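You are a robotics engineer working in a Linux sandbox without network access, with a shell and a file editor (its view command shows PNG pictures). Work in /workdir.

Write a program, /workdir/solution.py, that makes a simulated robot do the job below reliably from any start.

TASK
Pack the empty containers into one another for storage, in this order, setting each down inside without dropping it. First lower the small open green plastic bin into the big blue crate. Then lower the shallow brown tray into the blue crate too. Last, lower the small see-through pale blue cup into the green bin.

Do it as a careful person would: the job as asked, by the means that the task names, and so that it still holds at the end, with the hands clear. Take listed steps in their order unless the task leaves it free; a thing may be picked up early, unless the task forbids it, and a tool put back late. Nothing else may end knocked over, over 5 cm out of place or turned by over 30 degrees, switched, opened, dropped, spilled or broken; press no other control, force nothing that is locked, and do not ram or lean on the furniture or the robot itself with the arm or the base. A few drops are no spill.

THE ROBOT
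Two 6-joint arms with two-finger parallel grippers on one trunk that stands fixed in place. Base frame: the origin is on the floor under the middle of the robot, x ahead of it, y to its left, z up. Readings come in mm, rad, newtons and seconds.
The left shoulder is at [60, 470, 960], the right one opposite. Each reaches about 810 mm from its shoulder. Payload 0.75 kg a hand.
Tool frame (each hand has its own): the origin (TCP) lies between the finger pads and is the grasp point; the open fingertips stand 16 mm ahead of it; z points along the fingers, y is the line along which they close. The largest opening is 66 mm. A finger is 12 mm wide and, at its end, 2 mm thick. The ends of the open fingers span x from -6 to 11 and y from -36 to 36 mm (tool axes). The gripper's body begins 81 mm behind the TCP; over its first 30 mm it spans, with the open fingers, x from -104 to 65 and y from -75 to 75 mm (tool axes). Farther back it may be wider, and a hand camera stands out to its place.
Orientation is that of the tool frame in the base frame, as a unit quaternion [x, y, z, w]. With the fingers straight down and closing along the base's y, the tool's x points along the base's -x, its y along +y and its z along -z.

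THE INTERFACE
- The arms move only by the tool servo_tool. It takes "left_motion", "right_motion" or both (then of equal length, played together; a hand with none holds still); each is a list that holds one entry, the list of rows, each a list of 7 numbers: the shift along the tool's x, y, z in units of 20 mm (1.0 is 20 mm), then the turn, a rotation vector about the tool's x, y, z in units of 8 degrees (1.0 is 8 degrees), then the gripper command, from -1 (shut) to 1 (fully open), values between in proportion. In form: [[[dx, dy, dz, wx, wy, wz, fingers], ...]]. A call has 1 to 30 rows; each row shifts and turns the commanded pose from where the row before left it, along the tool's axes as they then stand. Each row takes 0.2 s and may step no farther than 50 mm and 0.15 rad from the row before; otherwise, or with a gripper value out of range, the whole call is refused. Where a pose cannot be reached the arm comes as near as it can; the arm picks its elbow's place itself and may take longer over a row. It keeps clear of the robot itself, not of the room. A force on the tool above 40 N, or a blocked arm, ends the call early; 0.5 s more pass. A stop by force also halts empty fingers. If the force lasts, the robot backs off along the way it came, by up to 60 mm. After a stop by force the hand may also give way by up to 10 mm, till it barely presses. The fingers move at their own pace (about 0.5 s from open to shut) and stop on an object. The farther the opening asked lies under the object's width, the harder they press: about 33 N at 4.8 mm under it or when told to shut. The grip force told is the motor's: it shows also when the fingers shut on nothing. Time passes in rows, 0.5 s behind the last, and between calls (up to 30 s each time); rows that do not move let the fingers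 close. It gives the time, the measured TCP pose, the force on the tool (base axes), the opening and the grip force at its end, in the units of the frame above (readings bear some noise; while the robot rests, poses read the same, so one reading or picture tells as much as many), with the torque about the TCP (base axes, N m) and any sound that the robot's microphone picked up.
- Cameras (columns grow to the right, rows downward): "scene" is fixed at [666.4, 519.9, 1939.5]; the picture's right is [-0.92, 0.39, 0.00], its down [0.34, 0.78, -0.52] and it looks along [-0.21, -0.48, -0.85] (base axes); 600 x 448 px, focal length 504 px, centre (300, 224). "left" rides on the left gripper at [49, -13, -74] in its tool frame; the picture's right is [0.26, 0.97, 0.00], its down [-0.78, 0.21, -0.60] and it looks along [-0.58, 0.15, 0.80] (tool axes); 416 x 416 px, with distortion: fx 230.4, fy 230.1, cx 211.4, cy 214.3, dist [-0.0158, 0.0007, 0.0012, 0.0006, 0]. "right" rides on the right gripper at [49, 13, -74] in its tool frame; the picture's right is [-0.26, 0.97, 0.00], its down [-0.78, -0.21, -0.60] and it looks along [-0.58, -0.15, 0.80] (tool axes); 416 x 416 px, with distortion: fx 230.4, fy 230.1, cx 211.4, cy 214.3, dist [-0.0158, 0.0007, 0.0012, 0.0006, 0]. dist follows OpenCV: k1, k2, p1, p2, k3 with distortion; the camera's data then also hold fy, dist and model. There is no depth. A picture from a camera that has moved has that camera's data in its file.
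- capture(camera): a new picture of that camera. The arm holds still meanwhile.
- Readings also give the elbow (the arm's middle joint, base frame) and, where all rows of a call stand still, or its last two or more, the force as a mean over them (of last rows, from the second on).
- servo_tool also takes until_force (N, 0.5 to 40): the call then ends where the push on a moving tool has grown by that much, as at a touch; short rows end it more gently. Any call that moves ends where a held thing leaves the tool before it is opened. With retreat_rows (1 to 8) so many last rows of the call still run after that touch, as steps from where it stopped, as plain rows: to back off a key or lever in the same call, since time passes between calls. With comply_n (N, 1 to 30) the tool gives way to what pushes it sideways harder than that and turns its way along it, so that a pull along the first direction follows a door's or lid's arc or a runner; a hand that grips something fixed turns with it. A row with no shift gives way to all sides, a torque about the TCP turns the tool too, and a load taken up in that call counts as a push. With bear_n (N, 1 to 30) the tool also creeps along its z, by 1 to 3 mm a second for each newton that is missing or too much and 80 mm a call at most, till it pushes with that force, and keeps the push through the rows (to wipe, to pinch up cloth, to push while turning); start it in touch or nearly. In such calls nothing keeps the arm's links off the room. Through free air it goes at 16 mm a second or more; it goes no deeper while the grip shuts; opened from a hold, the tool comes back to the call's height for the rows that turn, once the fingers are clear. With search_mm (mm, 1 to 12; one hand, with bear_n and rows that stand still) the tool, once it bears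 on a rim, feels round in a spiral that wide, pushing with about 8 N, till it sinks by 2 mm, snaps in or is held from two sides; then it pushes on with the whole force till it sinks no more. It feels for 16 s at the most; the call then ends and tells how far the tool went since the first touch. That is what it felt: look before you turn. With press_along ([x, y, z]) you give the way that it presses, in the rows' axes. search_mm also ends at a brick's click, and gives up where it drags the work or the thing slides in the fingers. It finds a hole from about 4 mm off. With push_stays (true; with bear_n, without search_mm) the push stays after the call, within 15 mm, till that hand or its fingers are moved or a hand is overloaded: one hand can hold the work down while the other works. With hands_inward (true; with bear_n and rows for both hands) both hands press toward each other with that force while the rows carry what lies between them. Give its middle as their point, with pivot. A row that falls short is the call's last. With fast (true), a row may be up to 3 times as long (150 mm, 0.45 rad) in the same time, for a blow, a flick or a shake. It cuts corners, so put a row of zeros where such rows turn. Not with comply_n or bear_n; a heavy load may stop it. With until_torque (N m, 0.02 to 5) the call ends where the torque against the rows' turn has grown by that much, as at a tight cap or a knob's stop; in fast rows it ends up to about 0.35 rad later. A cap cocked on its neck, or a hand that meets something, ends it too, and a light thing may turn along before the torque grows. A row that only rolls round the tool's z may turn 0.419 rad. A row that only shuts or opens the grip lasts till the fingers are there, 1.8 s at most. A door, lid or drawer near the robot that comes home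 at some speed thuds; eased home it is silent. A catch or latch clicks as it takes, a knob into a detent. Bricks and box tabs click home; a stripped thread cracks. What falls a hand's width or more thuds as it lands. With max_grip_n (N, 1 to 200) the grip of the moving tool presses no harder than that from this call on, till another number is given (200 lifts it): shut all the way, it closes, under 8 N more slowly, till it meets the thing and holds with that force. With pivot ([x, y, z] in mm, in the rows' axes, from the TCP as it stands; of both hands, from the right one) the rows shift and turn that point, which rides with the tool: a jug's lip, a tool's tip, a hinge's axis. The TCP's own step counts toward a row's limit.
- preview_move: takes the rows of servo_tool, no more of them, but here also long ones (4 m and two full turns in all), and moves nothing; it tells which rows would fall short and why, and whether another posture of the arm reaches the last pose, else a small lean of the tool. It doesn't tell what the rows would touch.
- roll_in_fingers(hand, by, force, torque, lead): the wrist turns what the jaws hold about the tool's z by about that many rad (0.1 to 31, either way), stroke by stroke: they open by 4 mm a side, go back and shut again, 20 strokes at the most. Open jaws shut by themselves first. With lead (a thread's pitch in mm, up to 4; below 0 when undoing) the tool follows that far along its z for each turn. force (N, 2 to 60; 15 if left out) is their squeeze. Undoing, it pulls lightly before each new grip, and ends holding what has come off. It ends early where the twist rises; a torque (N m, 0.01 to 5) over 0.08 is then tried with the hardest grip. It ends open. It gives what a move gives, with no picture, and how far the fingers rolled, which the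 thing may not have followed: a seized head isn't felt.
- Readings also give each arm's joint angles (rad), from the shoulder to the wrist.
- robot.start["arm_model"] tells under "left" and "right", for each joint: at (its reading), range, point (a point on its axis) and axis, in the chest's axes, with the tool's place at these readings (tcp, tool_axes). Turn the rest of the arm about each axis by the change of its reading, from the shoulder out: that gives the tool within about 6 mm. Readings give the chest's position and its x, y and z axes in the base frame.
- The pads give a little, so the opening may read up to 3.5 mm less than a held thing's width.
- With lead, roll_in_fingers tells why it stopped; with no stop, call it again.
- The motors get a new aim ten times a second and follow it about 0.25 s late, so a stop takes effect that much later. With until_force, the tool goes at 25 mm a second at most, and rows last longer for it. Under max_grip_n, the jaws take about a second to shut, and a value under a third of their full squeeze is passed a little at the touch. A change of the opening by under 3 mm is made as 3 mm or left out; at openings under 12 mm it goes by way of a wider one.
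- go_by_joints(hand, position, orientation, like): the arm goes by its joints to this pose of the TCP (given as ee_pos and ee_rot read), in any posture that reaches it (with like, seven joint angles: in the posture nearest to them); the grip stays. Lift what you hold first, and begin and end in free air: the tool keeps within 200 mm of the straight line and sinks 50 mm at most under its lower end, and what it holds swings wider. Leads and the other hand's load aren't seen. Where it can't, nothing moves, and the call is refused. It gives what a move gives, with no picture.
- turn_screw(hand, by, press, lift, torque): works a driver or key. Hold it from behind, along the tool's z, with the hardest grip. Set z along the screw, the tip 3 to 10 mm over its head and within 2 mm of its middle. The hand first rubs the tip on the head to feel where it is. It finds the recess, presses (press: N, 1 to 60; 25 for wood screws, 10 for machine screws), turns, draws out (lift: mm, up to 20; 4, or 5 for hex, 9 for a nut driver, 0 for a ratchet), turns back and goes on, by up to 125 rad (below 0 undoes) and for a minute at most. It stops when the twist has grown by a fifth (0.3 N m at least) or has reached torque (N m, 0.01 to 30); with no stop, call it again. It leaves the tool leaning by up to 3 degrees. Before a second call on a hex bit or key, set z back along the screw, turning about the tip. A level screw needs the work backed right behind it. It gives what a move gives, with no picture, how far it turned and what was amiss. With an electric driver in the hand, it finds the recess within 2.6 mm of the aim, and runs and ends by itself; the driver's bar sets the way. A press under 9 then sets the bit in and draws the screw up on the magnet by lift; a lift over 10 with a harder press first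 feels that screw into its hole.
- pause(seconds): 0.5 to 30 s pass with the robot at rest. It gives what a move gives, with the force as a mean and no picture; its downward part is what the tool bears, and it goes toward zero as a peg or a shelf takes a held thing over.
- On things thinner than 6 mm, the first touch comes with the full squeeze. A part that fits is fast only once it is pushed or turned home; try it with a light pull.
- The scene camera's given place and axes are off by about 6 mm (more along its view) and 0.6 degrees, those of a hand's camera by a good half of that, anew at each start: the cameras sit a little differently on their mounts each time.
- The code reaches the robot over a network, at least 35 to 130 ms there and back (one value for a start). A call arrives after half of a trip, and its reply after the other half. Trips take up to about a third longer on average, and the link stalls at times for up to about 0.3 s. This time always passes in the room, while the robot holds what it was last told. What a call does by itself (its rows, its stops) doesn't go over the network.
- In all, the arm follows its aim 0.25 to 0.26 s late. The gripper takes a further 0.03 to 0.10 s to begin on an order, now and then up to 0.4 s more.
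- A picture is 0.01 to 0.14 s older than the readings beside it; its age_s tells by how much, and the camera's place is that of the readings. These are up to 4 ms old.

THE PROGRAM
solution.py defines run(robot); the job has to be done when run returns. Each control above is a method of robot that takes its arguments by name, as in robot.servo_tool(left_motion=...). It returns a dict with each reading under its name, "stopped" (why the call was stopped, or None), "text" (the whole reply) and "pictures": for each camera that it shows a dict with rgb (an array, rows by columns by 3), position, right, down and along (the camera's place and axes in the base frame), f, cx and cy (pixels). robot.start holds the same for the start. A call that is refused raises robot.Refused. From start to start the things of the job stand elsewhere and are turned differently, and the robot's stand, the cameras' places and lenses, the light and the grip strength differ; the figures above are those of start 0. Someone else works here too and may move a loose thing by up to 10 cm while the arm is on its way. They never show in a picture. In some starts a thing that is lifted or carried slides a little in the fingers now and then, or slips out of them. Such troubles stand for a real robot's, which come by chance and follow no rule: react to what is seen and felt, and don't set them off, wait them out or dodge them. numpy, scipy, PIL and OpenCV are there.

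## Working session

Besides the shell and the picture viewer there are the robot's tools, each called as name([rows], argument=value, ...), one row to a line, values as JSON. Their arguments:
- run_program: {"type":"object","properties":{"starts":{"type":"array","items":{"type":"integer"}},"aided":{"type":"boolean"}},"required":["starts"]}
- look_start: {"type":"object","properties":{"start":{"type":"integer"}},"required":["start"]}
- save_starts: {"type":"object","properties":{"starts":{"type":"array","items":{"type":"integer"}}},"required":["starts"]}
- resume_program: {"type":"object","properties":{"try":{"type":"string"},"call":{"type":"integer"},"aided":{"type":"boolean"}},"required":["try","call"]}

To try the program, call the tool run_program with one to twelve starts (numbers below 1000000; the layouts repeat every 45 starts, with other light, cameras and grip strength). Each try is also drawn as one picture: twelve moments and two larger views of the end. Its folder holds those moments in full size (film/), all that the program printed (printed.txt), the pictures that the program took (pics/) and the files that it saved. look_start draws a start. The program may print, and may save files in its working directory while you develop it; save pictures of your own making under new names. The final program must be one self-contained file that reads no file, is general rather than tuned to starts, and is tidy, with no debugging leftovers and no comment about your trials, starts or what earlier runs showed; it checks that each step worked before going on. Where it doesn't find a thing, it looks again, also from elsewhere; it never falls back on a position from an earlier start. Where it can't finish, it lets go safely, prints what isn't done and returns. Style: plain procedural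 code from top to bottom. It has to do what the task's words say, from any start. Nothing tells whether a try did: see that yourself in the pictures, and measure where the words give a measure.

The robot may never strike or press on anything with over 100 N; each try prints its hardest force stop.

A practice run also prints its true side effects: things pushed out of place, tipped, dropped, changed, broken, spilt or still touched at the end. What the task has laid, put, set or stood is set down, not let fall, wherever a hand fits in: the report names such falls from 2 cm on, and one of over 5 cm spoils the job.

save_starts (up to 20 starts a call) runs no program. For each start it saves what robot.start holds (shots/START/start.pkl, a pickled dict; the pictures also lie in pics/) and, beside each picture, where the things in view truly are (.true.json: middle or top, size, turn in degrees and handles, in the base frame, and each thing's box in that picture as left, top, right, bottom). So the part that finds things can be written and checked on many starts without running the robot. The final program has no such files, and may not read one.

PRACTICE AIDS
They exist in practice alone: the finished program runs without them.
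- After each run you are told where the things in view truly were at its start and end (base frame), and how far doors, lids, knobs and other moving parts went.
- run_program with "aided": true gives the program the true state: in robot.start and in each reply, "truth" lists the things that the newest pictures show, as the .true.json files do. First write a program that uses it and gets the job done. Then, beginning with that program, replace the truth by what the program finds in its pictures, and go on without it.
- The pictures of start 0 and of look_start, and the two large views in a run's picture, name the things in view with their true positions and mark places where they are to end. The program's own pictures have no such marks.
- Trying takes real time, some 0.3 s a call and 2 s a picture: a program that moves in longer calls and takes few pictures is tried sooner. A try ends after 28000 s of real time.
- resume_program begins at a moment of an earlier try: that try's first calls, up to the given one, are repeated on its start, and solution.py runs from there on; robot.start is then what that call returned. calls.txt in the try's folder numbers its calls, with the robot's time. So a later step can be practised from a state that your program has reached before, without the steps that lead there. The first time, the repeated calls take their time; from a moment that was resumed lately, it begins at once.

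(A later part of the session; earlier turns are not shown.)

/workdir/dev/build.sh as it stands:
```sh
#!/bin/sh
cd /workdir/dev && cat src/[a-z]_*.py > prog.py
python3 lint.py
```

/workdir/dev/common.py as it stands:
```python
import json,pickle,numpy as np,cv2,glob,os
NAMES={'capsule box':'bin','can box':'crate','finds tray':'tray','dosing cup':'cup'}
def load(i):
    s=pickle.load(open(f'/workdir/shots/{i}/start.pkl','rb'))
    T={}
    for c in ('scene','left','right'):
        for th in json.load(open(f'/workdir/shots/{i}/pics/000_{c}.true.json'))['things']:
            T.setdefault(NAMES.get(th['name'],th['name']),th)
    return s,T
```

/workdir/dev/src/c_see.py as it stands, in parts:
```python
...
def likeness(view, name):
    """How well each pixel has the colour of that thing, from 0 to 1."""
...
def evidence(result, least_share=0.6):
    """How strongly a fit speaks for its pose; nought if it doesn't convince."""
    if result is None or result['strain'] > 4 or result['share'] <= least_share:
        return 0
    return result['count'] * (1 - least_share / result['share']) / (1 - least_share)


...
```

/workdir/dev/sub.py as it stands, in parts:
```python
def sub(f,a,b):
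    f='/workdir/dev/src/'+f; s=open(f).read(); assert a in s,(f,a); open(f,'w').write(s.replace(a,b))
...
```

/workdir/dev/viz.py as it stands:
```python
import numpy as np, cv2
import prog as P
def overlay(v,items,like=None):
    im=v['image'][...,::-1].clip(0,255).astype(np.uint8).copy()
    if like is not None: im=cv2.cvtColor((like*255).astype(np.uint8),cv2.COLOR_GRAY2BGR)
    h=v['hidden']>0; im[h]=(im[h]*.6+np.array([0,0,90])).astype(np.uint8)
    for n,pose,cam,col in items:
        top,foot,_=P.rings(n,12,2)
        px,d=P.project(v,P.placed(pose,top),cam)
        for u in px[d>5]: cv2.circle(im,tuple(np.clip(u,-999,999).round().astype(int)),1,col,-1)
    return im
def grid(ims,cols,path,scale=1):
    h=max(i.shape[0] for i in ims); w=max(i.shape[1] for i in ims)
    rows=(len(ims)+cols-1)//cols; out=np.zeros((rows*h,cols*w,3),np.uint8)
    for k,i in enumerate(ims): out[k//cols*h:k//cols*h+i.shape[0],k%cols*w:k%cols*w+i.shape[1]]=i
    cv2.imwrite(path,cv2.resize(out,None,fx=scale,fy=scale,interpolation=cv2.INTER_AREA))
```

```bash
cd /workdir/dev; sed -n 780,1080p prog.py; cat sub.py; cat devsol.py; cat harness.py
```

```text
    return job['reply']['stopped']


def move(job, side, way, step=25):
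    """Lead the tool from where it is through these poses. Gives the reason if it was stopped."""
    pose, rows = reading_of(job['reply'], side), []
    for goal in (read_pose(job, side, tool) for tool in way):
        shift, turn = goal[:3, 3] - pose[:3, 3], turn_of(np.linalg.inv(pose) @ goal)
        count = int(max(np.linalg.norm(shift), 250 * np.linalg.norm(turn)) / step + 0.999) or 1
        for row in range(count):
            axes = (pose @ frame(turn=turn * row / count))[:3, :3]
            rows.append(np.r_[shift @ axes / 20, np.degrees(turn) / 8] / count)
        pose = goal
    for start in range(0, len(rows), 30):
        stopped = servo(job, side, rows[start:start + 30])
        if stopped:
            return stopped
    return None


def follow(job, side, way, step=25):
    stopped = move(job, side, way, step)
    if stopped:
        if job['held'] and job['reply'][job['held']['side'] + '_finger_gap'] < EMPTY_GAP:
            let_go(job)
        raise Setback(stopped)


def set_fingers(job, side, opening):
    job['opening'][side] = opening
    servo(job, side, [np.zeros(6)])


def let_go(job):
    """Open the hand; what it held is now to be looked for under it."""
    held, job['held'] = job['held'], None
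    job['where'][held['name']] = upright(job, held['name'], tool_now(job, held['side']) @ np.linalg.inv(held['grasp']))
    set_fingers(job, held['side'], RELEASE)


def load_of(job, side):
    """Points on what this hand holds, in its tool frame."""
    held = job['held']
    if not held or held['side'] != side:
        return np.zeros((0, 3))
    return placed(np.linalg.inv(held['grasp']), skeleton(held['name']))


def rise(job, side):
    """Bring the hand up to where it may pass over the crate. The arm sags at first, so it goes in two parts."""
    tool, load = tool_now(job, side), load_of(job, side)
    if headroom(side, tool, load) < -15:
        things = [(name, pose, within(job, name, tool[:3, 3]) and name != 'tray') for name, pose in job['where'].items()
                  if name == 'crate' or len(load) and name != job['held']['name']]
        way = way_up(job, side, tool, job['opening'][side], load, things)
        follow(job, side, way[1:2], 12)
        follow(job, side, way[1:], 20)


def travel(job, side, tool):
    """Go to a high pose, with the other arm out of the way."""
    for other in SIDES:
        if other != side:
            park(job, other)
    rise(job, side)
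    job['parked'].discard(side)
    load = load_of(job, side)
    follow(job, side, way_across(side, tool_now(job, side), tool, load), 26 if len(load) else 36)


def park(job, side):
    if side not in job['parked']:
        rise(job, side)
        follow(job, side, way_across(side, tool_now(job, side), job['home'][side], load_of(job, side)), 36)
        job['parked'].add(side)


def sink(job, side, goal, past):
    """Sink in short steps to so far past the goal. The joints are soft, so a touch shows as a growing lag and push.

    Gives the height above the goal at which something was touched, else None.
    """
    tool, lag, free = tool_now(job, side), 0, job['reply'][side + '_force'][2]
    for _ in range(20):
        height, push = tool[2, 3] - goal[2, 3], job['reply'][side + '_force'][2] - free
        if lag > (16 if height > 7 else 6) or lag > 4 and push > 14:
            follow(job, side, [raised(tool, min(lag, 12))])
            if tool_now(job, side)[2, 3] > tool[2, 3] + 4:
                follow(job, side, [tool], 5)
            return height
        if height < 2.5 - past:
            break
        if not lag:
            free += push
        step = min(np.clip(height / 2, 6, 14), height + past)
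        follow(job, side, [in_reach(side, raised(goal, height - step)) if height > 18 else raised(tool, -step)], 5)
        gained, tool = tool[2, 3] - tool_now(job, side)[2, 3], tool_now(job, side)
        lag = (lag + step - gained) * (gained < 0.7 * step)
    return None


# ---------------------------------------------------------------- the job

def look_pose(job, side, point, height=1140.0, slant=16):
    """A high pose whose camera sees the point clear of the fingers, about so many degrees from straight down."""
    out = point - SHOULDER[side]
    heading = np.arctan2(out[1], out[0])
    slants = np.radians(np.arange(4, 74, 2))
    tools = leaning(vectors(0, 0, height + 0 * slants), heading, slants - np.radians(16))
    eye = (tools @ job['mount'][side])[:, :3, 3]
    back = (eye[:, 2] - point[2]) * np.tan(slants)
    tools = nudged(tools, (point - eye - back[:, None] * unit(out * (1, 1, 0))) * (1, 1, 0))
    radius = (tools[:, :3, 3] - SHOULDER[side]) @ unit(out * (1, 1, 0))
    costs = np.abs(np.degrees(slants) - slant) + 2 * arm_cost(side, tools, WIDE_OPEN, []) + np.maximum(230 - radius, 0)
    return tools[costs.argmin()], costs.min()


def look_at(job, side, point, **how):
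    job['opening'][side] = WIDE_OPEN
    travel(job, side, look_pose(job, side, point, **how)[0])
    return take_view(job, side)


def find_crate(job):
    """Find the crate with the scene camera, whose picture then sets the common frame, or else with a hand's."""
    view = take_view(job, 'scene')
    result = detect(job, view, 'crate')
    if result is not None:
        adopt_bias(job, view, result)
        job['where']['crate'] = result['pose']
        for name in GOES_INTO:
            observe(job, view, name)
        return True
    return any(observe(job, look_at(job, side, vectors(520, y, WORKTOP), height=1260.0, slant=40), 'crate')
               for side, y in (('right', 0), ('left', 0), ('right', -250), ('left', 250)))


def calibrate(job, side):
    """Learn from the fingers how this hand's camera sits, and from the crate how far the arm's readings are off."""
    first = make_view(job, side, job['robot'].start['pictures'][side])
    for slants in ((60, 35), (48, 25)):
        middle = job['where']['crate'][:3, 3] + 130 * UP
        views = [look_at(job, side, middle, height=1190.0, slant=slant) for slant in slants]
        if (observe(job, take_view(job, 'scene'), 'crate') or 0) > 6:
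            continue
        find_mount(job, [first, *views])
        done = False
        for view in views:
            result = fit(job, view, 'crate', likeness(view, 'crate'), job['where']['crate'],
                         (1, 1, 1, 0.002, 0.002, 0.002), (50, 32, 20, 12, 8, 5, 4))
            if evidence(result, 0.4) > 16:
                adopt_bias(job, view, result)
                done = True
        if done:
            return True
    return False


def locate(job, name):
    """See the thing from nearby: where it is thought to be, else where the scene camera shows it, else anywhere."""
    def seen_near(point):
        costs = {side: look_pose(job, side, point)[1] + 12 * (side in job['parked']) for side in SIDES}
        sides = [side for side in sorted(SIDES, key=costs.get) if costs[side] < min(costs.values()) + 30]
        return any(observe(job, look_at(job, side, point), name) is not None for side in sides)

    if name in job['where'] and seen_near(job['where'][name][:3, 3] + 20 * UP):
        return True
    job['where'].pop(name, None)
    if observe(job, take_view(job, 'scene'), name) is not None and seen_near(job['where'][name][:3, 3] + 20 * UP):
        return True
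    crate = job['where']['crate'][:3, 3]
    toward = 1 if name == 'tray' else -1
    for y in (330, 520, 0, -330, -520):
        for x in (50, -130):
            job['where'].pop(name, None)
            if seen_near(crate + (x, y * toward, 20)):
                return seen_near(job['where'][name][:3, 3] + 20 * UP)
    return False


def pick(job, name, plan):
    side, grasp, pose = plan['side'], plan['grasp'], job['where'][name]
    way = way_up(job, side, pose @ grasp, WIDE_OPEN, np.zeros((0, 3)), obstacles(job, name, pose[:3, 3]),
                 gaze=pose[:3, 3] + SHAPES[name]['height'] * UP)
    way = np.linalg.inv(pose) @ way
    job['opening'][side] = WIDE_OPEN
    travel(job, side, pose @ way[-1])
    for part, step in ((way[-2:2:-1], 25), (way[2:0:-1], 12)):
        follow(job, side, job['where'][name] @ part, step)
        moved = observe(job, take_view(job, side), name)
        if moved is None and name not in job['missed']:
            job['missed'].add(name)
            raise Setback('it does not show where it was')
        if difference(name, pose, job['where'][name]) > 20:
            raise Setback('it is not where it was')
    pose = job['where'][name]
    job['opening'][side] = PINCH[name]['opening']
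    follow(job, side, [pose @ way[1]], 12)
    touch = sink(job, side, pose @ grasp, 16 * (name == 'tray'))
    if touch is not None and touch > 10:
        raise Setback('the fingers came down on something')
    off = np.linalg.inv(pose @ grasp) @ tool_now(job, side)
    set_fingers(job, side, 0)
    if job['reply'][side + '_finger_gap'] < EMPTY_GAP:
        set_fingers(job, side, RELEASE)
        raise Setback('the fingers closed on nothing')
    job['held'] = dict(name=name, side=side, origin=job['where'].pop(name),
                       grasp=grasp @ frame(off[:3, 3] * (1, 0, 1), turn_of(off) * (0, 1, 0)))
    rise(job, side)


def check_place(job, camera, name):
    """Look whether the containers round the goal still stand where they did."""
    side, view = job['held']['side'], take_view(job, camera)
    slid = check_hold(job, view) if camera == 'scene' else None
    hide(view, placed(tool_now(job, side), load_of(job, side)), 8 if camera == 'scene' else 3)
    for other in ('crate', 'bin'):
        if other in job['where'] and (camera == 'scene' or other == GOES_INTO[name] == 'bin'):
            if (observe(job, view, other) or 0) > 10:
                raise Setback(f'the {other} is not where it was')
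    return slid


def put(job, goal):
    """Carry the held thing to the goal, lower it till it touches, and let go."""
    name, side = job['held']['name'], job['held']['side']

    def way_down():
        return way_up(job, side, goal @ job['held']['grasp'], RELEASE, load_of(job, side),
                      obstacles(job, name, goal[:3, 3]))

    travel(job, side, way_down()[-1])
    if (check_place(job, 'scene', name) or 0) > 20:
        raise Setback('it has slid in the fingers')
    way = way_down()
    follow(job, side, way[-1:4:-1], 16)
    follow(job, side, way[4:2:-1], 12)
    check_place(job, side, name)
    follow(job, side, way[2:0:-1], 12)
    touch = sink(job, side, way[0], 30)
    if touch is not None and touch > 18:
        raise Setback('it came down on something')
    let_go(job)
    rise(job, side)


def pack(job, name):
    """Put the thing into its container, and see that it stands there."""
    if not job['held']:
        if not locate(job, name):
            return False
        if packed(job, name):
            return True
    plan = choose(job, name)
    if plan is None:
        return False
    if not job['held']:
        pick(job, name, plan)
    put(job, plan['goal'])
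    if not (locate(job, name) and packed(job, name)):
        raise Setback('it is not seen in its container')
    return True


def persist(step, job, *arguments):
    """Try a step till it comes through without a setback. Gives its answer, or False after too many."""
    for _ in range(TRIES):
        try:
            return step(job, *arguments)
        except Setback as reason:
            print(f'Setback in {step.__name__}: {reason}')
    return False


def new_job(robot):
    start = robot.start
    home = {side: reading_of(start, side) for side in SIDES}
    mount = {side: np.linalg.inv(home[side]) @ camera_pose(start['pictures'][side]) for side in SIDES}
    mount['scene'] = np.eye(4)
    return dict(robot=robot, reply=start, where={}, held=None, home=home, parked=set(SIDES), missed=set(),
                opening=dict.fromkeys(SIDES, WIDE_OPEN), mount=mount, told_mount=dict(mount),
                bias={camera: np.zeros(6) for camera in mount},
                doubt={camera: np.diag(JOINT_DOUBT if camera in SIDES else STAND_DOUBT) ** 2 for camera in mount})


def run(robot):
    job = new_job(robot)
    to_do = list(GOES_INTO)
    if persist(find_crate, job):
        for side, name in (('left', 'tray'), ('right', 'cup')):
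            persist(calibrate, job, side)
            persist(locate, job, name)
        while to_do and persist(pack, job, to_do[0]):
            to_do.pop(0)
    if job['held']:
        persist(put, job, job['held']['origin'])
    for side in SIDES:
        persist(park, job, side)
    for name in to_do:
        print(f'Not done: the {name} is not in the {GOES_INTO[name]}.')
def sub(f,a,b):
    f='/workdir/dev/src/'+f; s=open(f).read(); assert a in s,(f,a); open(f,'w').write(s.replace(a,b))
def func(f,name,new):
    import re
    f='/workdir/dev/src/'+f; s=open(f).read(); a=s.index('def '+name+'(')
    m=re.search(r'\n\n\n(?=\S)',s[a:]); b=a+m.start()+1 if m else len(s)
    open(f,'w').write(s[:a]+new.strip('\n')+'\n'+s[b:])
import sys
sys.path.insert(0, '/workdir/dev')
from harness import run
import sys, pickle, copy, time, numpy as np, cv2, traceback
import prog as P
from viz import overlay
from common import NAMES
np.set_printoptions(precision=1,suppress=True,linewidth=200)
def tpose(t): return P.standing(*t['centre'][:2],t['foot_top_z'][0],np.radians(t['yaw']))
def run(robot):
    out=open('dev.txt','w'); S=dict(n=0,truth={},views=[],job=None)
    def log(*a): print(*a,file=out,flush=True)
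    class R:
        start=robot.start
        def __getattr__(s,k):
            def call(**kw):
                r=getattr(robot,k)(**kw); S['n']+=1
                if k=='capture':
                    S['truth']={NAMES.get(t['name']):t for t in r.get('truth') or []}; S['pic']=r['pictures'][kw['camera']]; S['keys']=list(r)
                return r
            return call
    def wrap(name,after=None,before=None):
        f=getattr(P,name)
        def g(*a,**k):
            if before: before(*a,**k)
            r=f(*a,**k)
            if after: after(r,*a,**k)
            return r
        g.__name__=name; setattr(P,name,g)
    def snap(job): return copy.deepcopy({k:v for k,v in job.items() if k not in('robot','reply')})|dict(reply={k:v for k,v in job['reply'].items() if k!='pictures'})
    def a_view(v,job,cam):
        S['job']=job; v['id']=len(S['views']); S['views'].append(dict(cam=cam,pic=S['pic'],job=snap(job),truth=S['truth'],call=S['n'])); v['truth']=S['truth']
        h=job['held']; x=''
        if h and h['name'] in S['truth']:
            t=S['truth'][h['name']]; e=P.tool_now(job,h['side'])@np.linalg.inv(h['grasp']); c=P.placed(e,P.SHAPES[h['name']]['height']/2*P.UP[None])[0]
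            x=f"held exp-true {c-t['centre']-S.get('off',0)} tilt {np.degrees(np.arccos(e[2,2])):.0f}/{t['tilt']}"
        log(f"#{S['n']} view{v['id']} {cam} {x}")
    wrap('take_view',a_view)
    def fmt(r): return 'None' if r is None else f"n{r['count']:.0f} s{r['share']:.2f} st{r['strain']:.1f} ev{P.evidence(r):.0f}"
    def a_detect(r,job,v,name,*a,**k):
        t=v.get('truth',{}).get(name); x=''
        if r and t:
            if name=='crate' and 'off' not in S: S['off']=r['pose'][:3,3]-tpose(t)[:3,3]
            x=f"est-true {r['pose'][:3,3]-tpose(t)[:3,3]-S.get('off',0)} yaw {(np.degrees(np.arctan2(r['pose'][1,0],r['pose'][0,0]))-t['yaw']+90)%180-90:.0f}"
        elif t: x=f"true {t['centre']} tilt {t['tilt']}"
        log(f"    {name} {fmt(r)} {r['pose'][:3,3] if r else ''} {x}")
    wrap('detect',a_detect)
    wrap('find_mount',lambda r,job,vs: log('  mount',(np.linalg.inv(job['told_mount'][vs[0]['camera']])@job['mount'][vs[0]['camera']])[:3,3]))
    wrap('calibrate',lambda r,job,side: log('  calibrated',r,np.degrees(job['bias'][side])))
    def a_hold(r,job,v):
        h=job['held']; t=v['truth'].get(h['name'])
        if t and r is not None:
            e=P.tool_now(job,h['side'])@np.linalg.inv(h['grasp']); c=P.placed(e,P.SHAPES[h['name']]['height']/2*P.UP[None])[0]
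            log(f"  slid {r:.0f} now {c-t['centre']-S.get('off',0)} tilt {np.degrees(np.arccos(e[2,2])):.0f}")
    wrap('check_hold',a_hold)
    def a_move(r,job,side,way,step=25,**k):
        t=P.tool_now(job,side); rp=job['reply']
        log(f"#{S['n']} t{rp['time']} {side[0]} to {way[-1][:3,3].round()} err {t[:3,3]-way[-1][:3,3]} rot {np.degrees(P.turn_of(t@np.linalg.inv(way[-1])))} F {np.round(rp[side+'_force'])} gap {rp[side+'_finger_gap']} {'TOUCH ' if k else ''}{(r or '')[:110]}")
    wrap('move',a_move)
    wrap('sink',lambda r,*a: log('  touch at',r))
    wrap('set_fingers',lambda r,job,side,o: log(f"#{S['n']} fingers {o} -> {job['reply'][side+'_finger_gap']}"))
    def a_choose(o,job,name):
        if o is None: return log('PLAN none')
        tool=o['goal']@o['grasp']; th=P.obstacles(job,name,o['goal'][:3,3]); pts,rad,sl=P.arm_points(o['side'],tool,22)
        log(f"PLAN {name} {o['side']} cost {o['cost']:.0f} tilt {np.degrees(np.arccos(-o['grasp'][2,2])):.0f} grasp {o['grasp'][:3,3]} goal {o['goal'][:3,3]} clear {P.clearance(pts,th,rad):.0f}/{P.clearance(P.placed(o['goal'],P.skeleton(name)),th):.0f}")
    wrap('choose',a_choose)
    for n in ('pick','locate','calibrate','pack'): wrap(n,before=lambda job,x,*a,n=n,**k: log('==',n,x))
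    wrap('put',before=lambda job,g: log('== put',job['held']['name']))
    P.print=lambda *a: (log('SAY',*a),print(*[str(x)[:130] for x in a]))
    t0=time.time()
    try: P.run(R())
    finally:
        log(S.get('keys')); pickle.dump(S['views'],open('views.pkl','wb')); print('calls',S['n'],'real',round(time.time()-t0))
```

```bash
cd /workdir/dev; python3 -c "
from sub import *
sub('c_see.py','if evidence(result) > 15:','if evidence(result, 0.4) > 15:')
"; ./build.sh; cp prog.py ../solution.py; ls ../runs | tail -12; cat sm.py
```

```text
010_start23
010_start3
010_start5
011_start2
012_start10
012_start14
012_start18
012_start23
012_start26
012_start3
012_start30
012_start4
import sys,glob,re
for d in sorted(glob.glob(f'/workdir/runs/{sys.argv[1]}_*'),key=lambda d:int(d.split('start')[-1])):
    out=[d.split('_')[-1]]; ctx=''; cam=''
    for l in open(d+'/dev.txt'):
        l=re.sub(' +',' ',l.strip()).replace('[ ','[').replace(' ]',']')
        if l.startswith('=='): ctx=l[3:]
        if m:=re.match(r'#\d+ view(\d+) (\w)',l): cam=m[2]+m[1]
        if m:=re.match(r'PLAN (\w+) (\w)\w+ cost (\d+) tilt (\d+).*clear (.*)',l): out.append(f'\n  {m[1]} {m[2]} c{m[3]} t{m[4]} {m[5]}:')
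        elif l.startswith('PLAN'): out.append(l)
        elif m:=re.match(r'touch at (-?\d+)',l): out.append(f'T{m[1]}')
        elif l.startswith('touch at') and ctx.startswith('put'): out.append('T-none')
        elif m:=re.search(r'fingers 0 -> (.*)',l): out.append('g'+m[1])
        elif m:=re.search(r'scene held exp-true \[(.*)\] tilt (.*)',l): out.append('H('+','.join(f'{float(x):.0f}' for x in m[1].split())+' '+m[2]+')')
        elif m:=re.match(r'slid (\d+) now \[(.*)\] tilt (.*)',l): out.append('>('+','.join(f'{float(x):.0f}' for x in m[2].split())+' '+m[3]+')')
        elif l.startswith('SAY'): out.append('!!'+l[4:110].replace('Setback in ',''))
        elif l.startswith('calibrated False'): out.append('NOCAL')
        elif (m:=re.match(r'(\w+) None',l)) and cam[0]!='s' and ctx.endswith(m[1]): out.append(f'?{m[1]}@{cam}')
        elif (m:=re.match(r'(\w+) n(\d+) s([\d.]+)',l)) and ctx.startswith('pick'): out.append(f'{m[2]}/{m[3][-3:] if m[3][0]=="0" else "1"}')
    print(' '.join(out))
```

run_program(starts=[46,51,52,54])

```text
start 46: the program ran to its end; ended at 187 s after 117 calls; force stops 0; side effects: none; picture: runs/013_start46/film.png
truly, at the start (base frame, mm): capsule box middle [420.0, -354.0, 935.0], turned 175.0 degrees; can box middle [483.0, 51.0, 994.0], turned 180.0 degrees; finds tray middle [455.0, 337.0, 921.0], turned 114.0 degrees; dosing cup middle [606.0, -320.0, 939.0], turned -145.0 degrees; freshener button middle [618.0, -622.0, 1079.0], slid to -0.0 (shut 0.0, open 4.0); scouring sponge middle [628.0, 349.0, 987.0]; air freshener middle [618.0, -622.0, 989.0], turned -125.0 degrees; dish cloth middle [641.0, 349.0, 953.0], its own corners [[640.0, 397.0, 946.0], [634.0, 391.0, 947.0], [569.0, 376.0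, 941.0], [585.0, 381.0, 950.0]], 38% lying open; sponge middle [625.0, 340.0, 928.0]; tap spout middle [731.0, 536.0, 1105.0], turned to -37.0 degrees (shut -37.0, open 20.0)
truly, at the end (base frame, mm): capsule box middle [405.0, 80.0, 943.0], turned -91.0 degrees; can box middle [483.0, 51.0, 994.0], turned 180.0 degrees; finds tray middle [578.0, 82.0, 925.0], turned 90.0 degrees; dosing cup middle [392.0, 99.0, 951.0], turned -49.0 degrees; freshener button middle [618.0, -622.0, 1079.0], slid to -0.0 (shut 0.0, open 4.0); scouring sponge middle [628.0, 349.0, 987.0]; air freshener middle [618.0, -622.0, 989.0], turned -125.0 degrees; dish cloth middle [641.0, 349.0, 953.0], its own corners [[640.0, 397.0, 946.0], [634.0, 391.0, 947.0], [569.0, 376.0, 941.0], [585.0, 381.0, 950.0]], 38% lying open; sponge middle [625.0, 340.0, 928.0]
truly, parts that move: freshener button slides from 0 (shut) to 4 (open) mm: -0 at the start, -0 to -0 on the way, -0 at the end; tap spout turns from -37 (shut) to 20 (open) degrees: -37 at the start, -37 to -37 on the way, -37 at the end; cold tap turns from 0 (shut) to 90 (open) degrees: 0 at the start, 0 to 0 on the way, 0 at the end; boiler spur switch turns from -10 (shut) to 10 (open) degrees: 10 at the start, 10 to 10 on the way, 10 at the end

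start 51: the program ran to its end; ended at 179 s after 122 calls; force stops 0; side effects: none; picture: runs/013_start51/film.png
truly, at the start (base frame, mm): capsule box middle [377.0, -281.0, 935.0], turned 126.0 degrees; can box middle [503.0, 88.0, 994.0], turned -89.0 degrees; finds tray middle [419.0, 407.0, 921.0], turned 35.0 degrees; dosing cup middle [562.0, -196.0, 939.0], turned 130.0 degrees; freshener button middle [568.0, -572.0, 1079.0], slid to -0.0 (shut 0.0, open 4.0); air freshener middle [568.0, -572.0, 989.0], turned -125.0 degrees; scouring sponge middle [578.0, 399.0, 987.0]; dish cloth middle [591.0, 399.0, 953.0], its own corners [[590.0, 447.0, 946.0], [584.0, 441.0, 947.0], [519.0, 426.0, 941.0], [535.0, 431.0, 950.0]], 38% lying open; sponge middle [575.0, 390.0, 928.0]; tap spout middle [681.0, 586.0, 1105.0], turned to -37.0 degrees (shut -37.0, open 20.0); lid middle [632.0, 303.0, 997.0], turned -100.0 degrees; liner pack middle [705.0, -505.0, 1099.0]; caddy lid middle [715.0, -500.0, 1080.0], turned -122.0 degrees; pine oil bottle middle [632.0, 303.0, 959.0], turned -100.0 degrees
truly, at the end (base frame, mm): capsule box middle [530.0, 20.0, 943.0], turned 176.0 degrees; can box middle [503.0, 88.0, 994.0], turned -89.0 degrees; finds tray middle [537.0, 182.0, 925.0], turned -177.0 degrees; dosing cup middle [540.0, 6.0, 951.0], turned 130.0 degrees; freshener button middle [568.0, -572.0, 1079.0], slid to -0.0 (shut 0.0, open 4.0); scouring sponge middle [578.0, 399.0, 988.0]; air freshener middle [568.0, -572.0, 989.0], turned -125.0 degrees; dish cloth middle [591.0, 399.0, 953.0], its own corners [[590.0, 447.0, 946.0], [584.0, 441.0, 947.0], [519.0, 426.0, 941.0], [535.0, 431.0, 950.0]], 38% lying open;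 sponge middle [575.0, 390.0, 928.0]; lid middle [632.0, 303.0, 997.0], turned -100.0 degrees; liner pack middle [705.0, -505.0, 1099.0]; pine oil bottle middle [632.0, 303.0, 959.0], turned -100.0 degrees; caddy lid middle [715.0, -500.0, 1080.0], turned -122.0 degrees
truly, parts that move: freshener button slides from 0 (shut) to 4 (open) mm: -0 at the start, -0 to -0 on the way, -0 at the end; tap spout turns from -37 (shut) to 20 (open) degrees: -37 at the start, -37 to -37 on the way, -37 at the end; cold tap turns from 0 (shut) to 90 (open) degrees: 0 at the start, 0 to 0 on the way, 0 at the end; hot tap turns from 0 (shut) to 90 (open) degrees: -0 at the start, -0 to -0 on the way, -0 at the end; boiler spur switch turns from -10 (shut) to 10 (open) degrees: 10 at the start, 10 to 10 on the way, 10 at the end

start 52: the program ran to its end; ended at 167 s after 97 calls; force stops 0; side effects: none; picture: runs/013_start52/film.png
truly, at the start (base frame, mm): capsule box middle [372.0, -280.0, 935.0], turned -87.0 degrees; can box middle [498.0, 27.0, 994.0], turned -179.0 degrees; finds tray middle [411.0, 371.0, 921.0], turned -83.0 degrees; dosing cup middle [597.0, -213.0, 939.0], turned -175.0 degrees; freshener button middle [618.0, -622.0, 1079.0], slid to -0.0 (shut 0.0, open 4.0); scouring sponge middle [628.0, 349.0, 987.0]; air freshener middle [618.0, -622.0, 989.0], turned -125.0 degrees; dish cloth middle [641.0, 349.0, 953.0], its own corners [[640.0, 397.0, 946.0], [634.0, 391.0, 947.0], [569.0, 376.0, 941.0], [585.0, 381.0, 950.0]], 38% lying open; sponge middle [625.0, 340.0, 928.0]; tap spout middle [731.0, 536.0, 1105.0], turned to -37.0 degrees (shut -37.0, open 20.0)
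truly, at the end (base frame, mm): capsule box middle [487.0, -23.0, 943.0], turned -89.0 degrees; can box middle [498.0, 27.0, 994.0], turned -179.0 degrees; finds tray middle [411.0, 371.0, 921.0], turned -83.0 degrees; dosing cup middle [597.0, -213.0, 939.0], turned -175.0 degrees; freshener button middle [618.0, -622.0, 1079.0], slid to -0.0 (shut 0.0, open 4.0); air freshener middle [618.0, -622.0, 989.0], turned -125.0 degrees; scouring sponge middle [628.0, 349.0, 987.0]; dish cloth middle [641.0, 349.0, 953.0], its own corners [[640.0, 397.0, 946.0], [634.0, 391.0, 947.0], [569.0, 376.0, 941.0], [585.0, 381.0, 950.0]], 38% lying open; sponge middle [625.0, 340.0, 928.0]; tap spout middle [731.0, 536.0, 1105.0], turned to -37.0 degrees (shut -37.0, open 20.0)
truly, parts that move: freshener button slides from 0 (shut) to 4 (open) mm: -0 at the start, -0 to -0 on the way, -0 at the end; tap spout turns from -37 (shut) to 20 (open) degrees: -37 at the start, -37 to -37 on the way, -37 at the end; cold tap turns from 0 (shut) to 90 (open) degrees: 0 at the start, 0 to 0 on the way, 0 at the end; hot tap turns from 0 (shut) to 90 (open) degrees: -0 at the start, -0 to -0 on the way, -0 at the end; first filling valve turns from 0 (shut) to 90 (open) degrees: -0 at the start, -0 to -0 on the way, -0 at the end; second filling valve turns from 0 (shut) to 90 (open) degrees: -0 at the start, -0 to -0 on the way, -0 at the end; boiler spur switch turns from -10 (shut) to 10 (open) degrees: 10 at the start, 10 to 10 on the way, 10 at the end
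Not done: the tray is not in the crate.
Not done: the cup is not in the bin.

start 54: the program ran to its end; ended at 172 s after 116 calls; force stops 0; side effects: none; picture: runs/013_start54/film.png
truly, at the start (base frame, mm): capsule box middle [399.0, -390.0, 935.0], turned 123.0 degrees; can box middle [520.0, 37.0, 994.0], turned -90.0 degrees; finds tray middle [471.0, 363.0, 921.0], turned -84.0 degrees; dosing cup middle [614.0, -369.0, 939.0], turned -137.0 degrees; freshener button middle [618.0, -622.0, 1079.0], slid to -0.0 (shut 0.0, open 4.0); scouring sponge middle [628.0, 349.0, 987.0]; air freshener middle [618.0, -622.0, 989.0], turned -125.0 degrees; dish cloth middle [641.0, 349.0, 953.0], its own corners [[640.0, 397.0, 946.0], [634.0, 391.0, 947.0], [569.0, 376.0, 941.0], [585.0, 381.0, 950.0]], 38% lying open; sponge middle [625.0, 340.0, 928.0]; tap spout middle [731.0, 536.0, 1105.0], turned to -37.0 degrees (shut -37.0, open 20.0)
truly, at the end (base frame, mm): capsule box middle [540.0, -53.0, 943.0], turned 179.0 degrees; can box middle [520.0, 37.0, 994.0], turned -90.0 degrees; finds tray middle [481.0, 129.0, 925.0], turned -1.0 degrees; dosing cup middle [550.0, -58.0, 951.0], turned -149.0 degrees; freshener button middle [618.0, -622.0, 1079.0], slid to -0.0 (shut 0.0, open 4.0); air freshener middle [618.0, -622.0, 989.0], turned -125.0 degrees; scouring sponge middle [628.0, 349.0, 987.0]; dish cloth middle [641.0, 349.0, 953.0], its own corners [[640.0, 397.0, 946.0], [634.0, 391.0, 947.0], [569.0, 376.0, 941.0], [585.0, 381.0, 950.0]], 38% lying open; sponge middle [625.0, 340.0, 928.0]; tap spout middle [731.0, 536.0, 1105.0], turned to -37.0 degrees (shut -37.0, open 20.0)
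truly, parts that move: freshener button slides from 0 (shut) to 4 (open) mm: -0 at the start, -0 to -0 on the way, -0 at the end; tap spout turns from -37 (shut) to 20 (open) degrees: -37 at the start, -37 to -37 on the way, -37 at the end; cold tap turns from 0 (shut) to 90 (open) degrees: 0 at the start, 0 to 0 on the way, 0 at the end; hot tap turns from 0 (shut) to 90 (open) degrees: -0 at the start, -0 to -0 on the way, -0 at the end; boiler spur switch turns from -10 (shut) to 10 (open) degrees: 10 at the start, 10 to 10 on the way, 10 at the end; room light switch turns from -10 (shut) to 10 (open) degrees: 10 at the start, 10 to 10 on the way, 10 at the end
```

View /workdir/runs/013_start52/film.png

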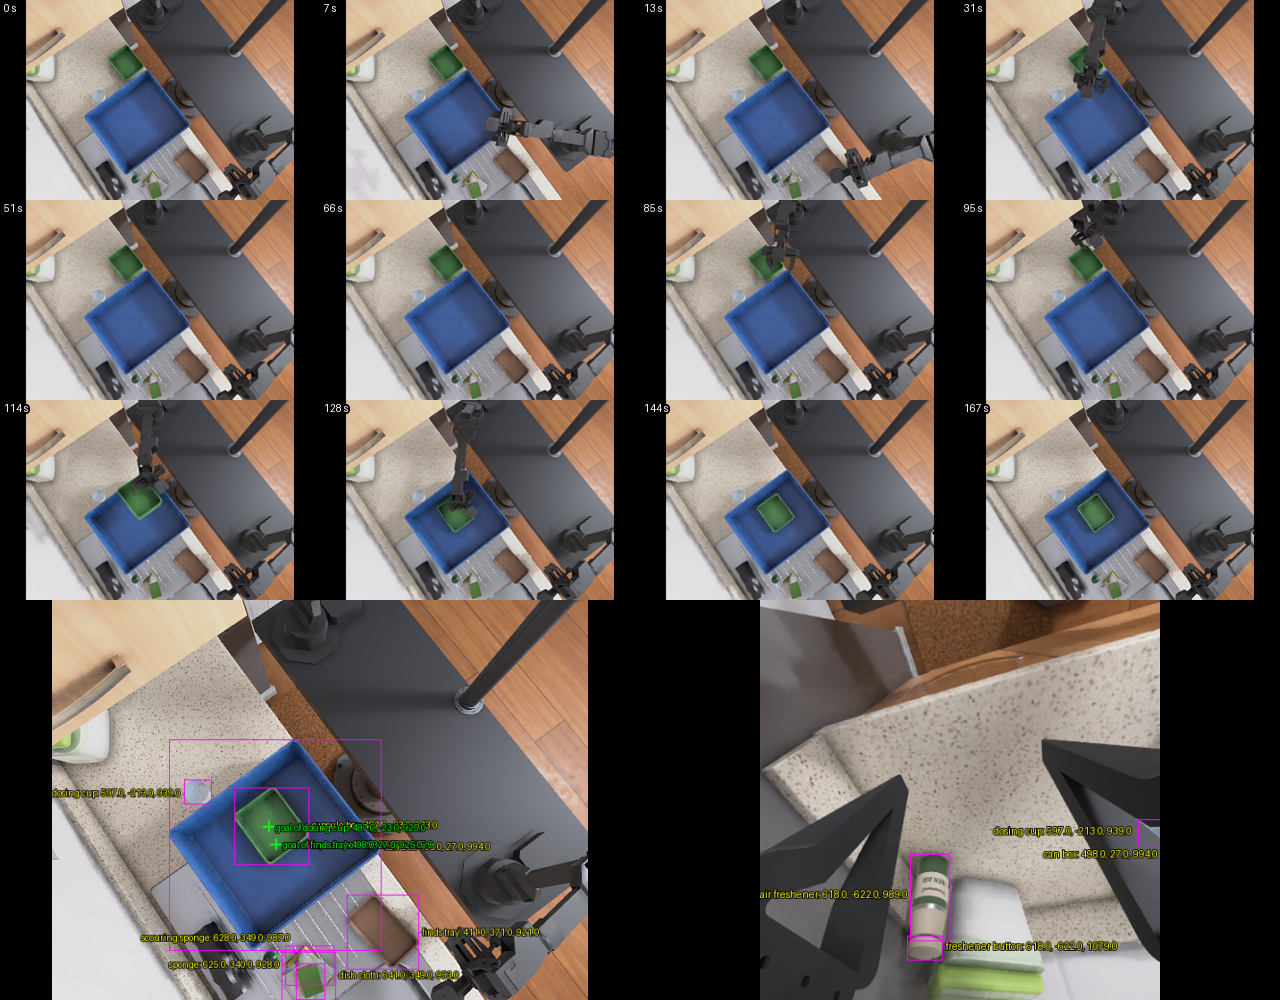

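```bash
cd /workdir/runs/013_start52; cat printed.txt; ls pics | head -80; cat calls.txt | tail -50 | cut -c1-120
```

```text
Not done: the tray is not in the crate.
Not done: the cup is not in the bin.
000_left.json
000_left.png
000_right.json
000_right.png
000_scene.json
000_scene.png
001_scene.json
001_scene.png
004_left.json
004_left.png
006_left.json
006_left.png
007_scene.json
007_scene.png
008_scene.json
008_scene.png
010_left.json
010_left.png
013_left.json
013_left.png
015_left.json
015_left.png
018_left.json
018_left.png
020_left.json
020_left.png
025_right.json
025_right.png
027_right.json
027_right.png
031_left.json
031_left.png
035_right.json
035_right.png
039_left.json
039_left.png
043_right.json
043_right.png
048_left.json
048_left.png
052_right.json
052_right.png
054_right.json
054_right.png
057_right.json
057_right.png
059_right.json
059_right.png
060_scene.json
060_scene.png
062_right.json
062_right.png
064_right.json
064_right.png
068_right.json
068_right.png
070_right.json
070_right.png
083_scene.json
083_scene.png
086_right.json
086_right.png
099_right.json
099_right.png
100_scene.json
100_scene.png
103_left.json
103_left.png
107_right.json
107_right.png
111_left.json
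111_left.png
113_left.json
113_left.png
115_left.json
115_left.png
118_left.json
118_left.png
48 89.3 s servo_tool
49 89.4 s capture
50 91.5 s servo_tool
51 91.6 s capture
52 94.8 s servo_tool
53 96.5 s servo_tool
54 96.6 s capture
55 98.3 s servo_tool
56 98.4 s capture
57 99.8 s servo_tool
58 101.0 s servo_tool
59 102.2 s servo_tool
60 103.3 s servo_tool
61 104.1 s servo_tool
62 105.1 s servo_tool
63 106.8 s servo_tool
64 110.0 s servo_tool
65 114.4 s servo_tool
66 114.6 s capture
67 116.8 s servo_tool
68 118.7 s servo_tool
69 118.8 s capture
70 120.6 s servo_tool
71 121.9 s servo_tool
72 123.1 s servo_tool
73 124.2 s servo_tool
74 125.2 s servo_tool
75 126.0 s servo_tool
76 127.9 s servo_tool
77 129.3 s servo_tool
78 132.5 s servo_tool
79 134.3 s servo_tool
80 134.5 s capture
81 134.7 s capture
82 139.0 s servo_tool
83 141.5 s servo_tool
84 141.6 s capture
85 144.1 s servo_tool
86 149.2 s servo_tool
87 149.3 s capture
88 154.4 s servo_tool
89 156.2 s servo_tool
90 156.3 s capture
91 159.3 s servo_tool
92 159.5 s capture
93 161.5 s servo_tool
94 161.7 s capture
95 165.0 s servo_tool
96 165.1 s capture
97 167.2 s servo_tool
```

```bash
cd /workdir/dev; cat t3.py; cat common.py; python3 - <<'E'
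import cv2,numpy as np,prog as P
ims=[]
for f in ['001_scene','010_left','013_left','103_left']:
    im=cv2.imread(f'/workdir/runs/013_start52/pics/{f}.png')
    l=P.likeness(dict(image=im[...,::-1].astype(np.float32)),'tray')
    im=cv2.resize(im,(int(im.shape[1]*400/im.shape[0]),400)); l=cv2.resize((l*255).astype(np.uint8),im.shape[1::-1])
    ims.append(np.vstack([im,cv2.cvtColor(l,cv2.COLOR_GRAY2BGR)]))
cv2.imwrite('v.png',np.hstack(ims))
E
```

```text
import sys,pickle,types,json,numpy as np
import prog as P
from common import NAMES
from multiprocessing import Pool
def tpose(t): return P.standing(*t['centre'][:2],t['foot_top_z'][0],np.radians(t['yaw']))
def one(st):
    import glob
    s=pickle.load(open(f'/workdir/shots/{st}/start.pkl','rb')); job=P.new_job(types.SimpleNamespace(start=s))
    f=[x for x in glob.glob(f'/workdir/shots/{st}/**/*scene*.true.json',recursive=True)][0]; T=json.load(open(f)); T=T if isinstance(T,list) else T.get('things',T)
    T={NAMES.get(t['name']):t for t in T}
    v=P.make_view(job,'scene',s['pictures']['scene']); o={}
    for n in P.SHAPES:
        r=P.detect(job,v,n)
        if n=='crate' and r is None: print(st,[(q['count'],q['share'],q['strain'],q['vagueness']) for p in P.candidates(job,v,n,P.likeness(v,n),None) if (q:=P.fit(job,v,n,P.likeness(v,n),P.upright(job,n,p),(100,100,3,.004,.004,.6)))]); return dict.fromkeys(P.SHAPES)
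        if n=='crate':
            P.adopt_bias(job,v,r); job['where'][n]=r['pose']; off=r['pose'][:3,3]-tpose(T[n])[:3,3]; o[n]=(P.evidence(r),np.linalg.norm(off[:2])); continue
        o[n]=None if r is None else (P.evidence(r),np.linalg.norm((r['pose'][:3,3]-tpose(T[n])[:3,3]-off)[:2]) if n in T else 999)
    return o
if __name__=='__main__':
    R=Pool(2).map(one,range(35))
    for n in P.SHAPES: print(n,' '.join(f'{i}:-' if r[n] is None else f'{r[n][0]:.0f}/{r[n][1]:.0f}' for i,r in enumerate(R)))
import json,pickle,numpy as np,cv2,glob,os
NAMES={'capsule box':'bin','can box':'crate','finds tray':'tray','dosing cup':'cup'}
def load(i):
    s=pickle.load(open(f'/workdir/shots/{i}/start.pkl','rb'))
    T={}
    for c in ('scene','left','right'):
        for th in json.load(open(f'/workdir/shots/{i}/pics/000_{c}.true.json'))['things']:
            T.setdefault(NAMES.get(th['name'],th['name']),th)
    return s,T
```

View /workdir/dev/v.png

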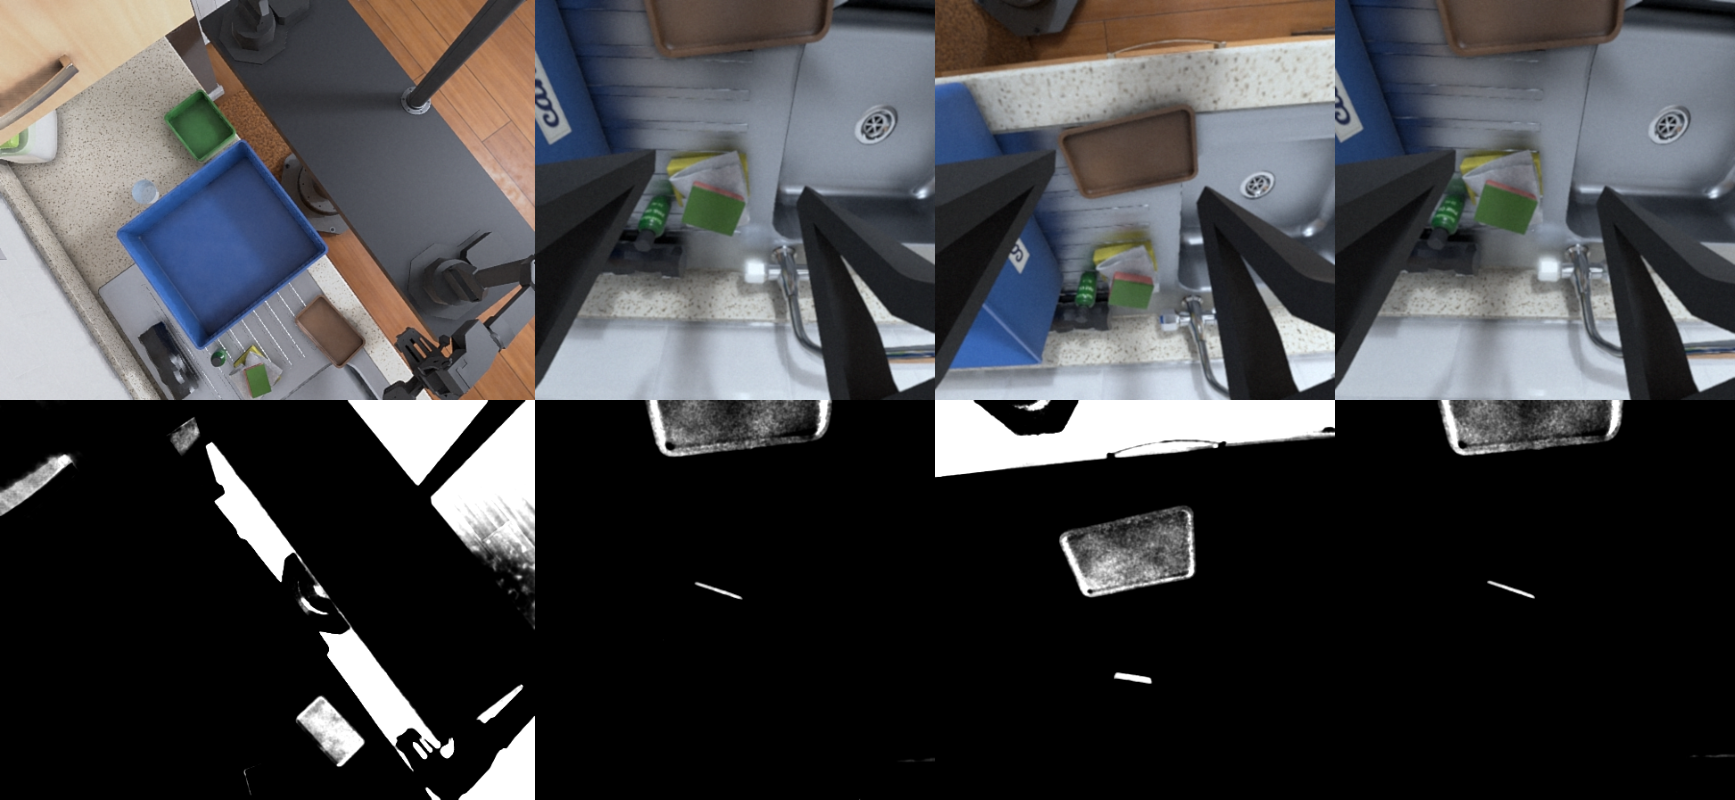

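save_starts(starts=[45,46,47,48,49,50,51,52,53,54,55,56,57,58,59,60,61,62,63,64])

```text
shots/45: start.pkl, pics/000_scene.true.json, pics/000_right.true.json, pics/000_left.true.json
shots/46: start.pkl, pics/000_scene.true.json, pics/000_right.true.json, pics/000_left.true.json
shots/47: start.pkl, pics/000_scene.true.json, pics/000_right.true.json, pics/000_left.true.json
shots/48: start.pkl, pics/000_scene.true.json, pics/000_right.true.json, pics/000_left.true.json
shots/49: start.pkl, pics/000_scene.true.json, pics/000_right.true.json, pics/000_left.true.json
shots/50: start.pkl, pics/000_scene.true.json, pics/000_right.true.json, pics/000_left.true.json
shots/51: start.pkl, pics/000_scene.true.json, pics/000_right.true.json, pics/000_left.true.json
shots/52: start.pkl, pics/000_scene.true.json, pics/000_right.true.json, pics/000_left.true.json
shots/53: start.pkl, pics/000_scene.true.json, pics/000_right.true.json, pics/000_left.true.json
shots/54: start.pkl, pics/000_scene.true.json, pics/000_right.true.json, pics/000_left.true.json
shots/55: start.pkl, pics/000_scene.true.json, pics/000_right.true.json, pics/000_left.true.json
shots/56: start.pkl, pics/000_scene.true.json, pics/000_right.true.json, pics/000_left.true.json
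shots/57: start.pkl, pics/000_scene.true.json, pics/000_right.true.json, pics/000_left.true.json
shots/58: start.pkl, pics/000_scene.true.json, pics/000_right.true.json, pics/000_left.true.json
shots/59: start.pkl, pics/000_scene.true.json, pics/000_right.true.json, pics/000_left.true.json
shots/60: start.pkl, pics/000_scene.true.json, pics/000_right.true.json, pics/000_left.true.json
shots/61: start.pkl, pics/000_scene.true.json, pics/000_right.true.json, pics/000_left.true.json
shots/62: start.pkl, pics/000_scene.true.json, pics/000_right.true.json, pics/000_left.true.json
shots/63: start.pkl, pics/000_scene.true.json, pics/000_right.true.json, pics/000_left.true.json
shots/64: start.pkl, pics/000_scene.true.json, pics/000_right.true.json, pics/000_left.true.json
```

save_starts(starts=[65,66,67,68,69,70,71,72,73,74,75,76,77,78,79,90,91,92,93,94])

```text
shots/65: start.pkl, pics/000_scene.true.json, pics/000_right.true.json, pics/000_left.true.json
shots/66: start.pkl, pics/000_scene.true.json, pics/000_right.true.json, pics/000_left.true.json
shots/67: start.pkl, pics/000_scene.true.json, pics/000_right.true.json, pics/000_left.true.json
shots/68: start.pkl, pics/000_scene.true.json, pics/000_right.true.json, pics/000_left.true.json
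shots/69: start.pkl, pics/000_scene.true.json, pics/000_right.true.json, pics/000_left.true.json
shots/70: start.pkl, pics/000_scene.true.json, pics/000_right.true.json, pics/000_left.true.json
shots/71: start.pkl, pics/000_scene.true.json, pics/000_right.true.json, pics/000_left.true.json
shots/72: start.pkl, pics/000_scene.true.json, pics/000_right.true.json, pics/000_left.true.json
shots/73: start.pkl, pics/000_scene.true.json, pics/000_right.true.json, pics/000_left.true.json
shots/74: start.pkl, pics/000_scene.true.json, pics/000_right.true.json, pics/000_left.true.json
shots/75: start.pkl, pics/000_scene.true.json, pics/000_right.true.json, pics/000_left.true.json
shots/76: start.pkl, pics/000_scene.true.json, pics/000_right.true.json, pics/000_left.true.json
shots/77: start.pkl, pics/000_scene.true.json, pics/000_right.true.json, pics/000_left.true.json
shots/78: start.pkl, pics/000_scene.true.json, pics/000_right.true.json, pics/000_left.true.json
shots/79: start.pkl, pics/000_scene.true.json, pics/000_right.true.json, pics/000_left.true.json
shots/90: start.pkl, pics/000_scene.true.json, pics/000_right.true.json, pics/000_left.true.json
shots/91: start.pkl, pics/000_scene.true.json, pics/000_right.true.json, pics/000_left.true.json
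shots/92: start.pkl, pics/000_scene.true.json, pics/000_right.true.json, pics/000_left.true.json
shots/93: start.pkl, pics/000_scene.true.json, pics/000_right.true.json, pics/000_left.true.json
shots/94: start.pkl, pics/000_scene.true.json, pics/000_right.true.json, pics/000_left.true.json
```

save_starts(starts=[95,96,97,98,99,100,101,102,103,104,105,106,107,108,109,110,111,112,113,114])

```text
shots/95: start.pkl, pics/000_scene.true.json, pics/000_right.true.json, pics/000_left.true.json
shots/96: start.pkl, pics/000_scene.true.json, pics/000_right.true.json, pics/000_left.true.json
shots/97: start.pkl, pics/000_scene.true.json, pics/000_right.true.json, pics/000_left.true.json
shots/98: start.pkl, pics/000_scene.true.json, pics/000_right.true.json, pics/000_left.true.json
shots/99: start.pkl, pics/000_scene.true.json, pics/000_right.true.json, pics/000_left.true.json
shots/100: start.pkl, pics/000_scene.true.json, pics/000_right.true.json, pics/000_left.true.json
shots/101: start.pkl, pics/000_scene.true.json, pics/000_right.true.json, pics/000_left.true.json
shots/102: start.pkl, pics/000_scene.true.json, pics/000_right.true.json, pics/000_left.true.json
shots/103: start.pkl, pics/000_scene.true.json, pics/000_right.true.json, pics/000_left.true.json
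shots/104: start.pkl, pics/000_scene.true.json, pics/000_right.true.json, pics/000_left.true.json
shots/105: start.pkl, pics/000_scene.true.json, pics/000_right.true.json, pics/000_left.true.json
shots/106: start.pkl, pics/000_scene.true.json, pics/000_right.true.json, pics/000_left.true.json
shots/107: start.pkl, pics/000_scene.true.json, pics/000_right.true.json, pics/000_left.true.json
shots/108: start.pkl, pics/000_scene.true.json, pics/000_right.true.json, pics/000_left.true.json
shots/109: start.pkl, pics/000_scene.true.json, pics/000_right.true.json, pics/000_left.true.json
shots/110: start.pkl, pics/000_scene.true.json, pics/000_right.true.json, pics/000_left.true.json
shots/111: start.pkl, pics/000_scene.true.json, pics/000_right.true.json, pics/000_left.true.json
shots/112: start.pkl, pics/000_scene.true.json, pics/000_right.true.json, pics/000_left.true.json
shots/113: start.pkl, pics/000_scene.true.json, pics/000_right.true.json, pics/000_left.true.json
shots/114: start.pkl, pics/000_scene.true.json, pics/000_right.true.json, pics/000_left.true.json
```

save_starts(starts=[115,116,117,118,119,120,121,122,123,124,135,136,137,138,139,140,141,142,143,144])

```text
shots/115: start.pkl, pics/000_scene.true.json, pics/000_right.true.json, pics/000_left.true.json
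shots/116: start.pkl, pics/000_scene.true.json, pics/000_right.true.json, pics/000_left.true.json
shots/117: start.pkl, pics/000_scene.true.json, pics/000_right.true.json, pics/000_left.true.json
shots/118: start.pkl, pics/000_scene.true.json, pics/000_right.true.json, pics/000_left.true.json
shots/119: start.pkl, pics/000_scene.true.json, pics/000_right.true.json, pics/000_left.true.json
shots/120: start.pkl, pics/000_scene.true.json, pics/000_right.true.json, pics/000_left.true.json
shots/121: start.pkl, pics/000_scene.true.json, pics/000_right.true.json, pics/000_left.true.json
shots/122: start.pkl, pics/000_scene.true.json, pics/000_right.true.json, pics/000_left.true.json
shots/123: start.pkl, pics/000_scene.true.json, pics/000_right.true.json, pics/000_left.true.json
shots/124: start.pkl, pics/000_scene.true.json, pics/000_right.true.json, pics/000_left.true.json
shots/135: start.pkl, pics/000_scene.true.json, pics/000_right.true.json, pics/000_left.true.json
shots/136: start.pkl, pics/000_scene.true.json, pics/000_right.true.json, pics/000_left.true.json
shots/137: start.pkl, pics/000_scene.true.json, pics/000_right.true.json, pics/000_left.true.json
shots/138: start.pkl, pics/000_scene.true.json, pics/000_right.true.json, pics/000_left.true.json
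shots/139: start.pkl, pics/000_scene.true.json, pics/000_right.true.json, pics/000_left.true.json
shots/140: start.pkl, pics/000_scene.true.json, pics/000_right.true.json, pics/000_left.true.json
shots/141: start.pkl, pics/000_scene.true.json, pics/000_right.true.json, pics/000_left.true.json
shots/142: start.pkl, pics/000_scene.true.json, pics/000_right.true.json, pics/000_left.true.json
shots/143: start.pkl, pics/000_scene.true.json, pics/000_right.true.json, pics/000_left.true.json
shots/144: start.pkl, pics/000_scene.true.json, pics/000_right.true.json, pics/000_left.true.json
```

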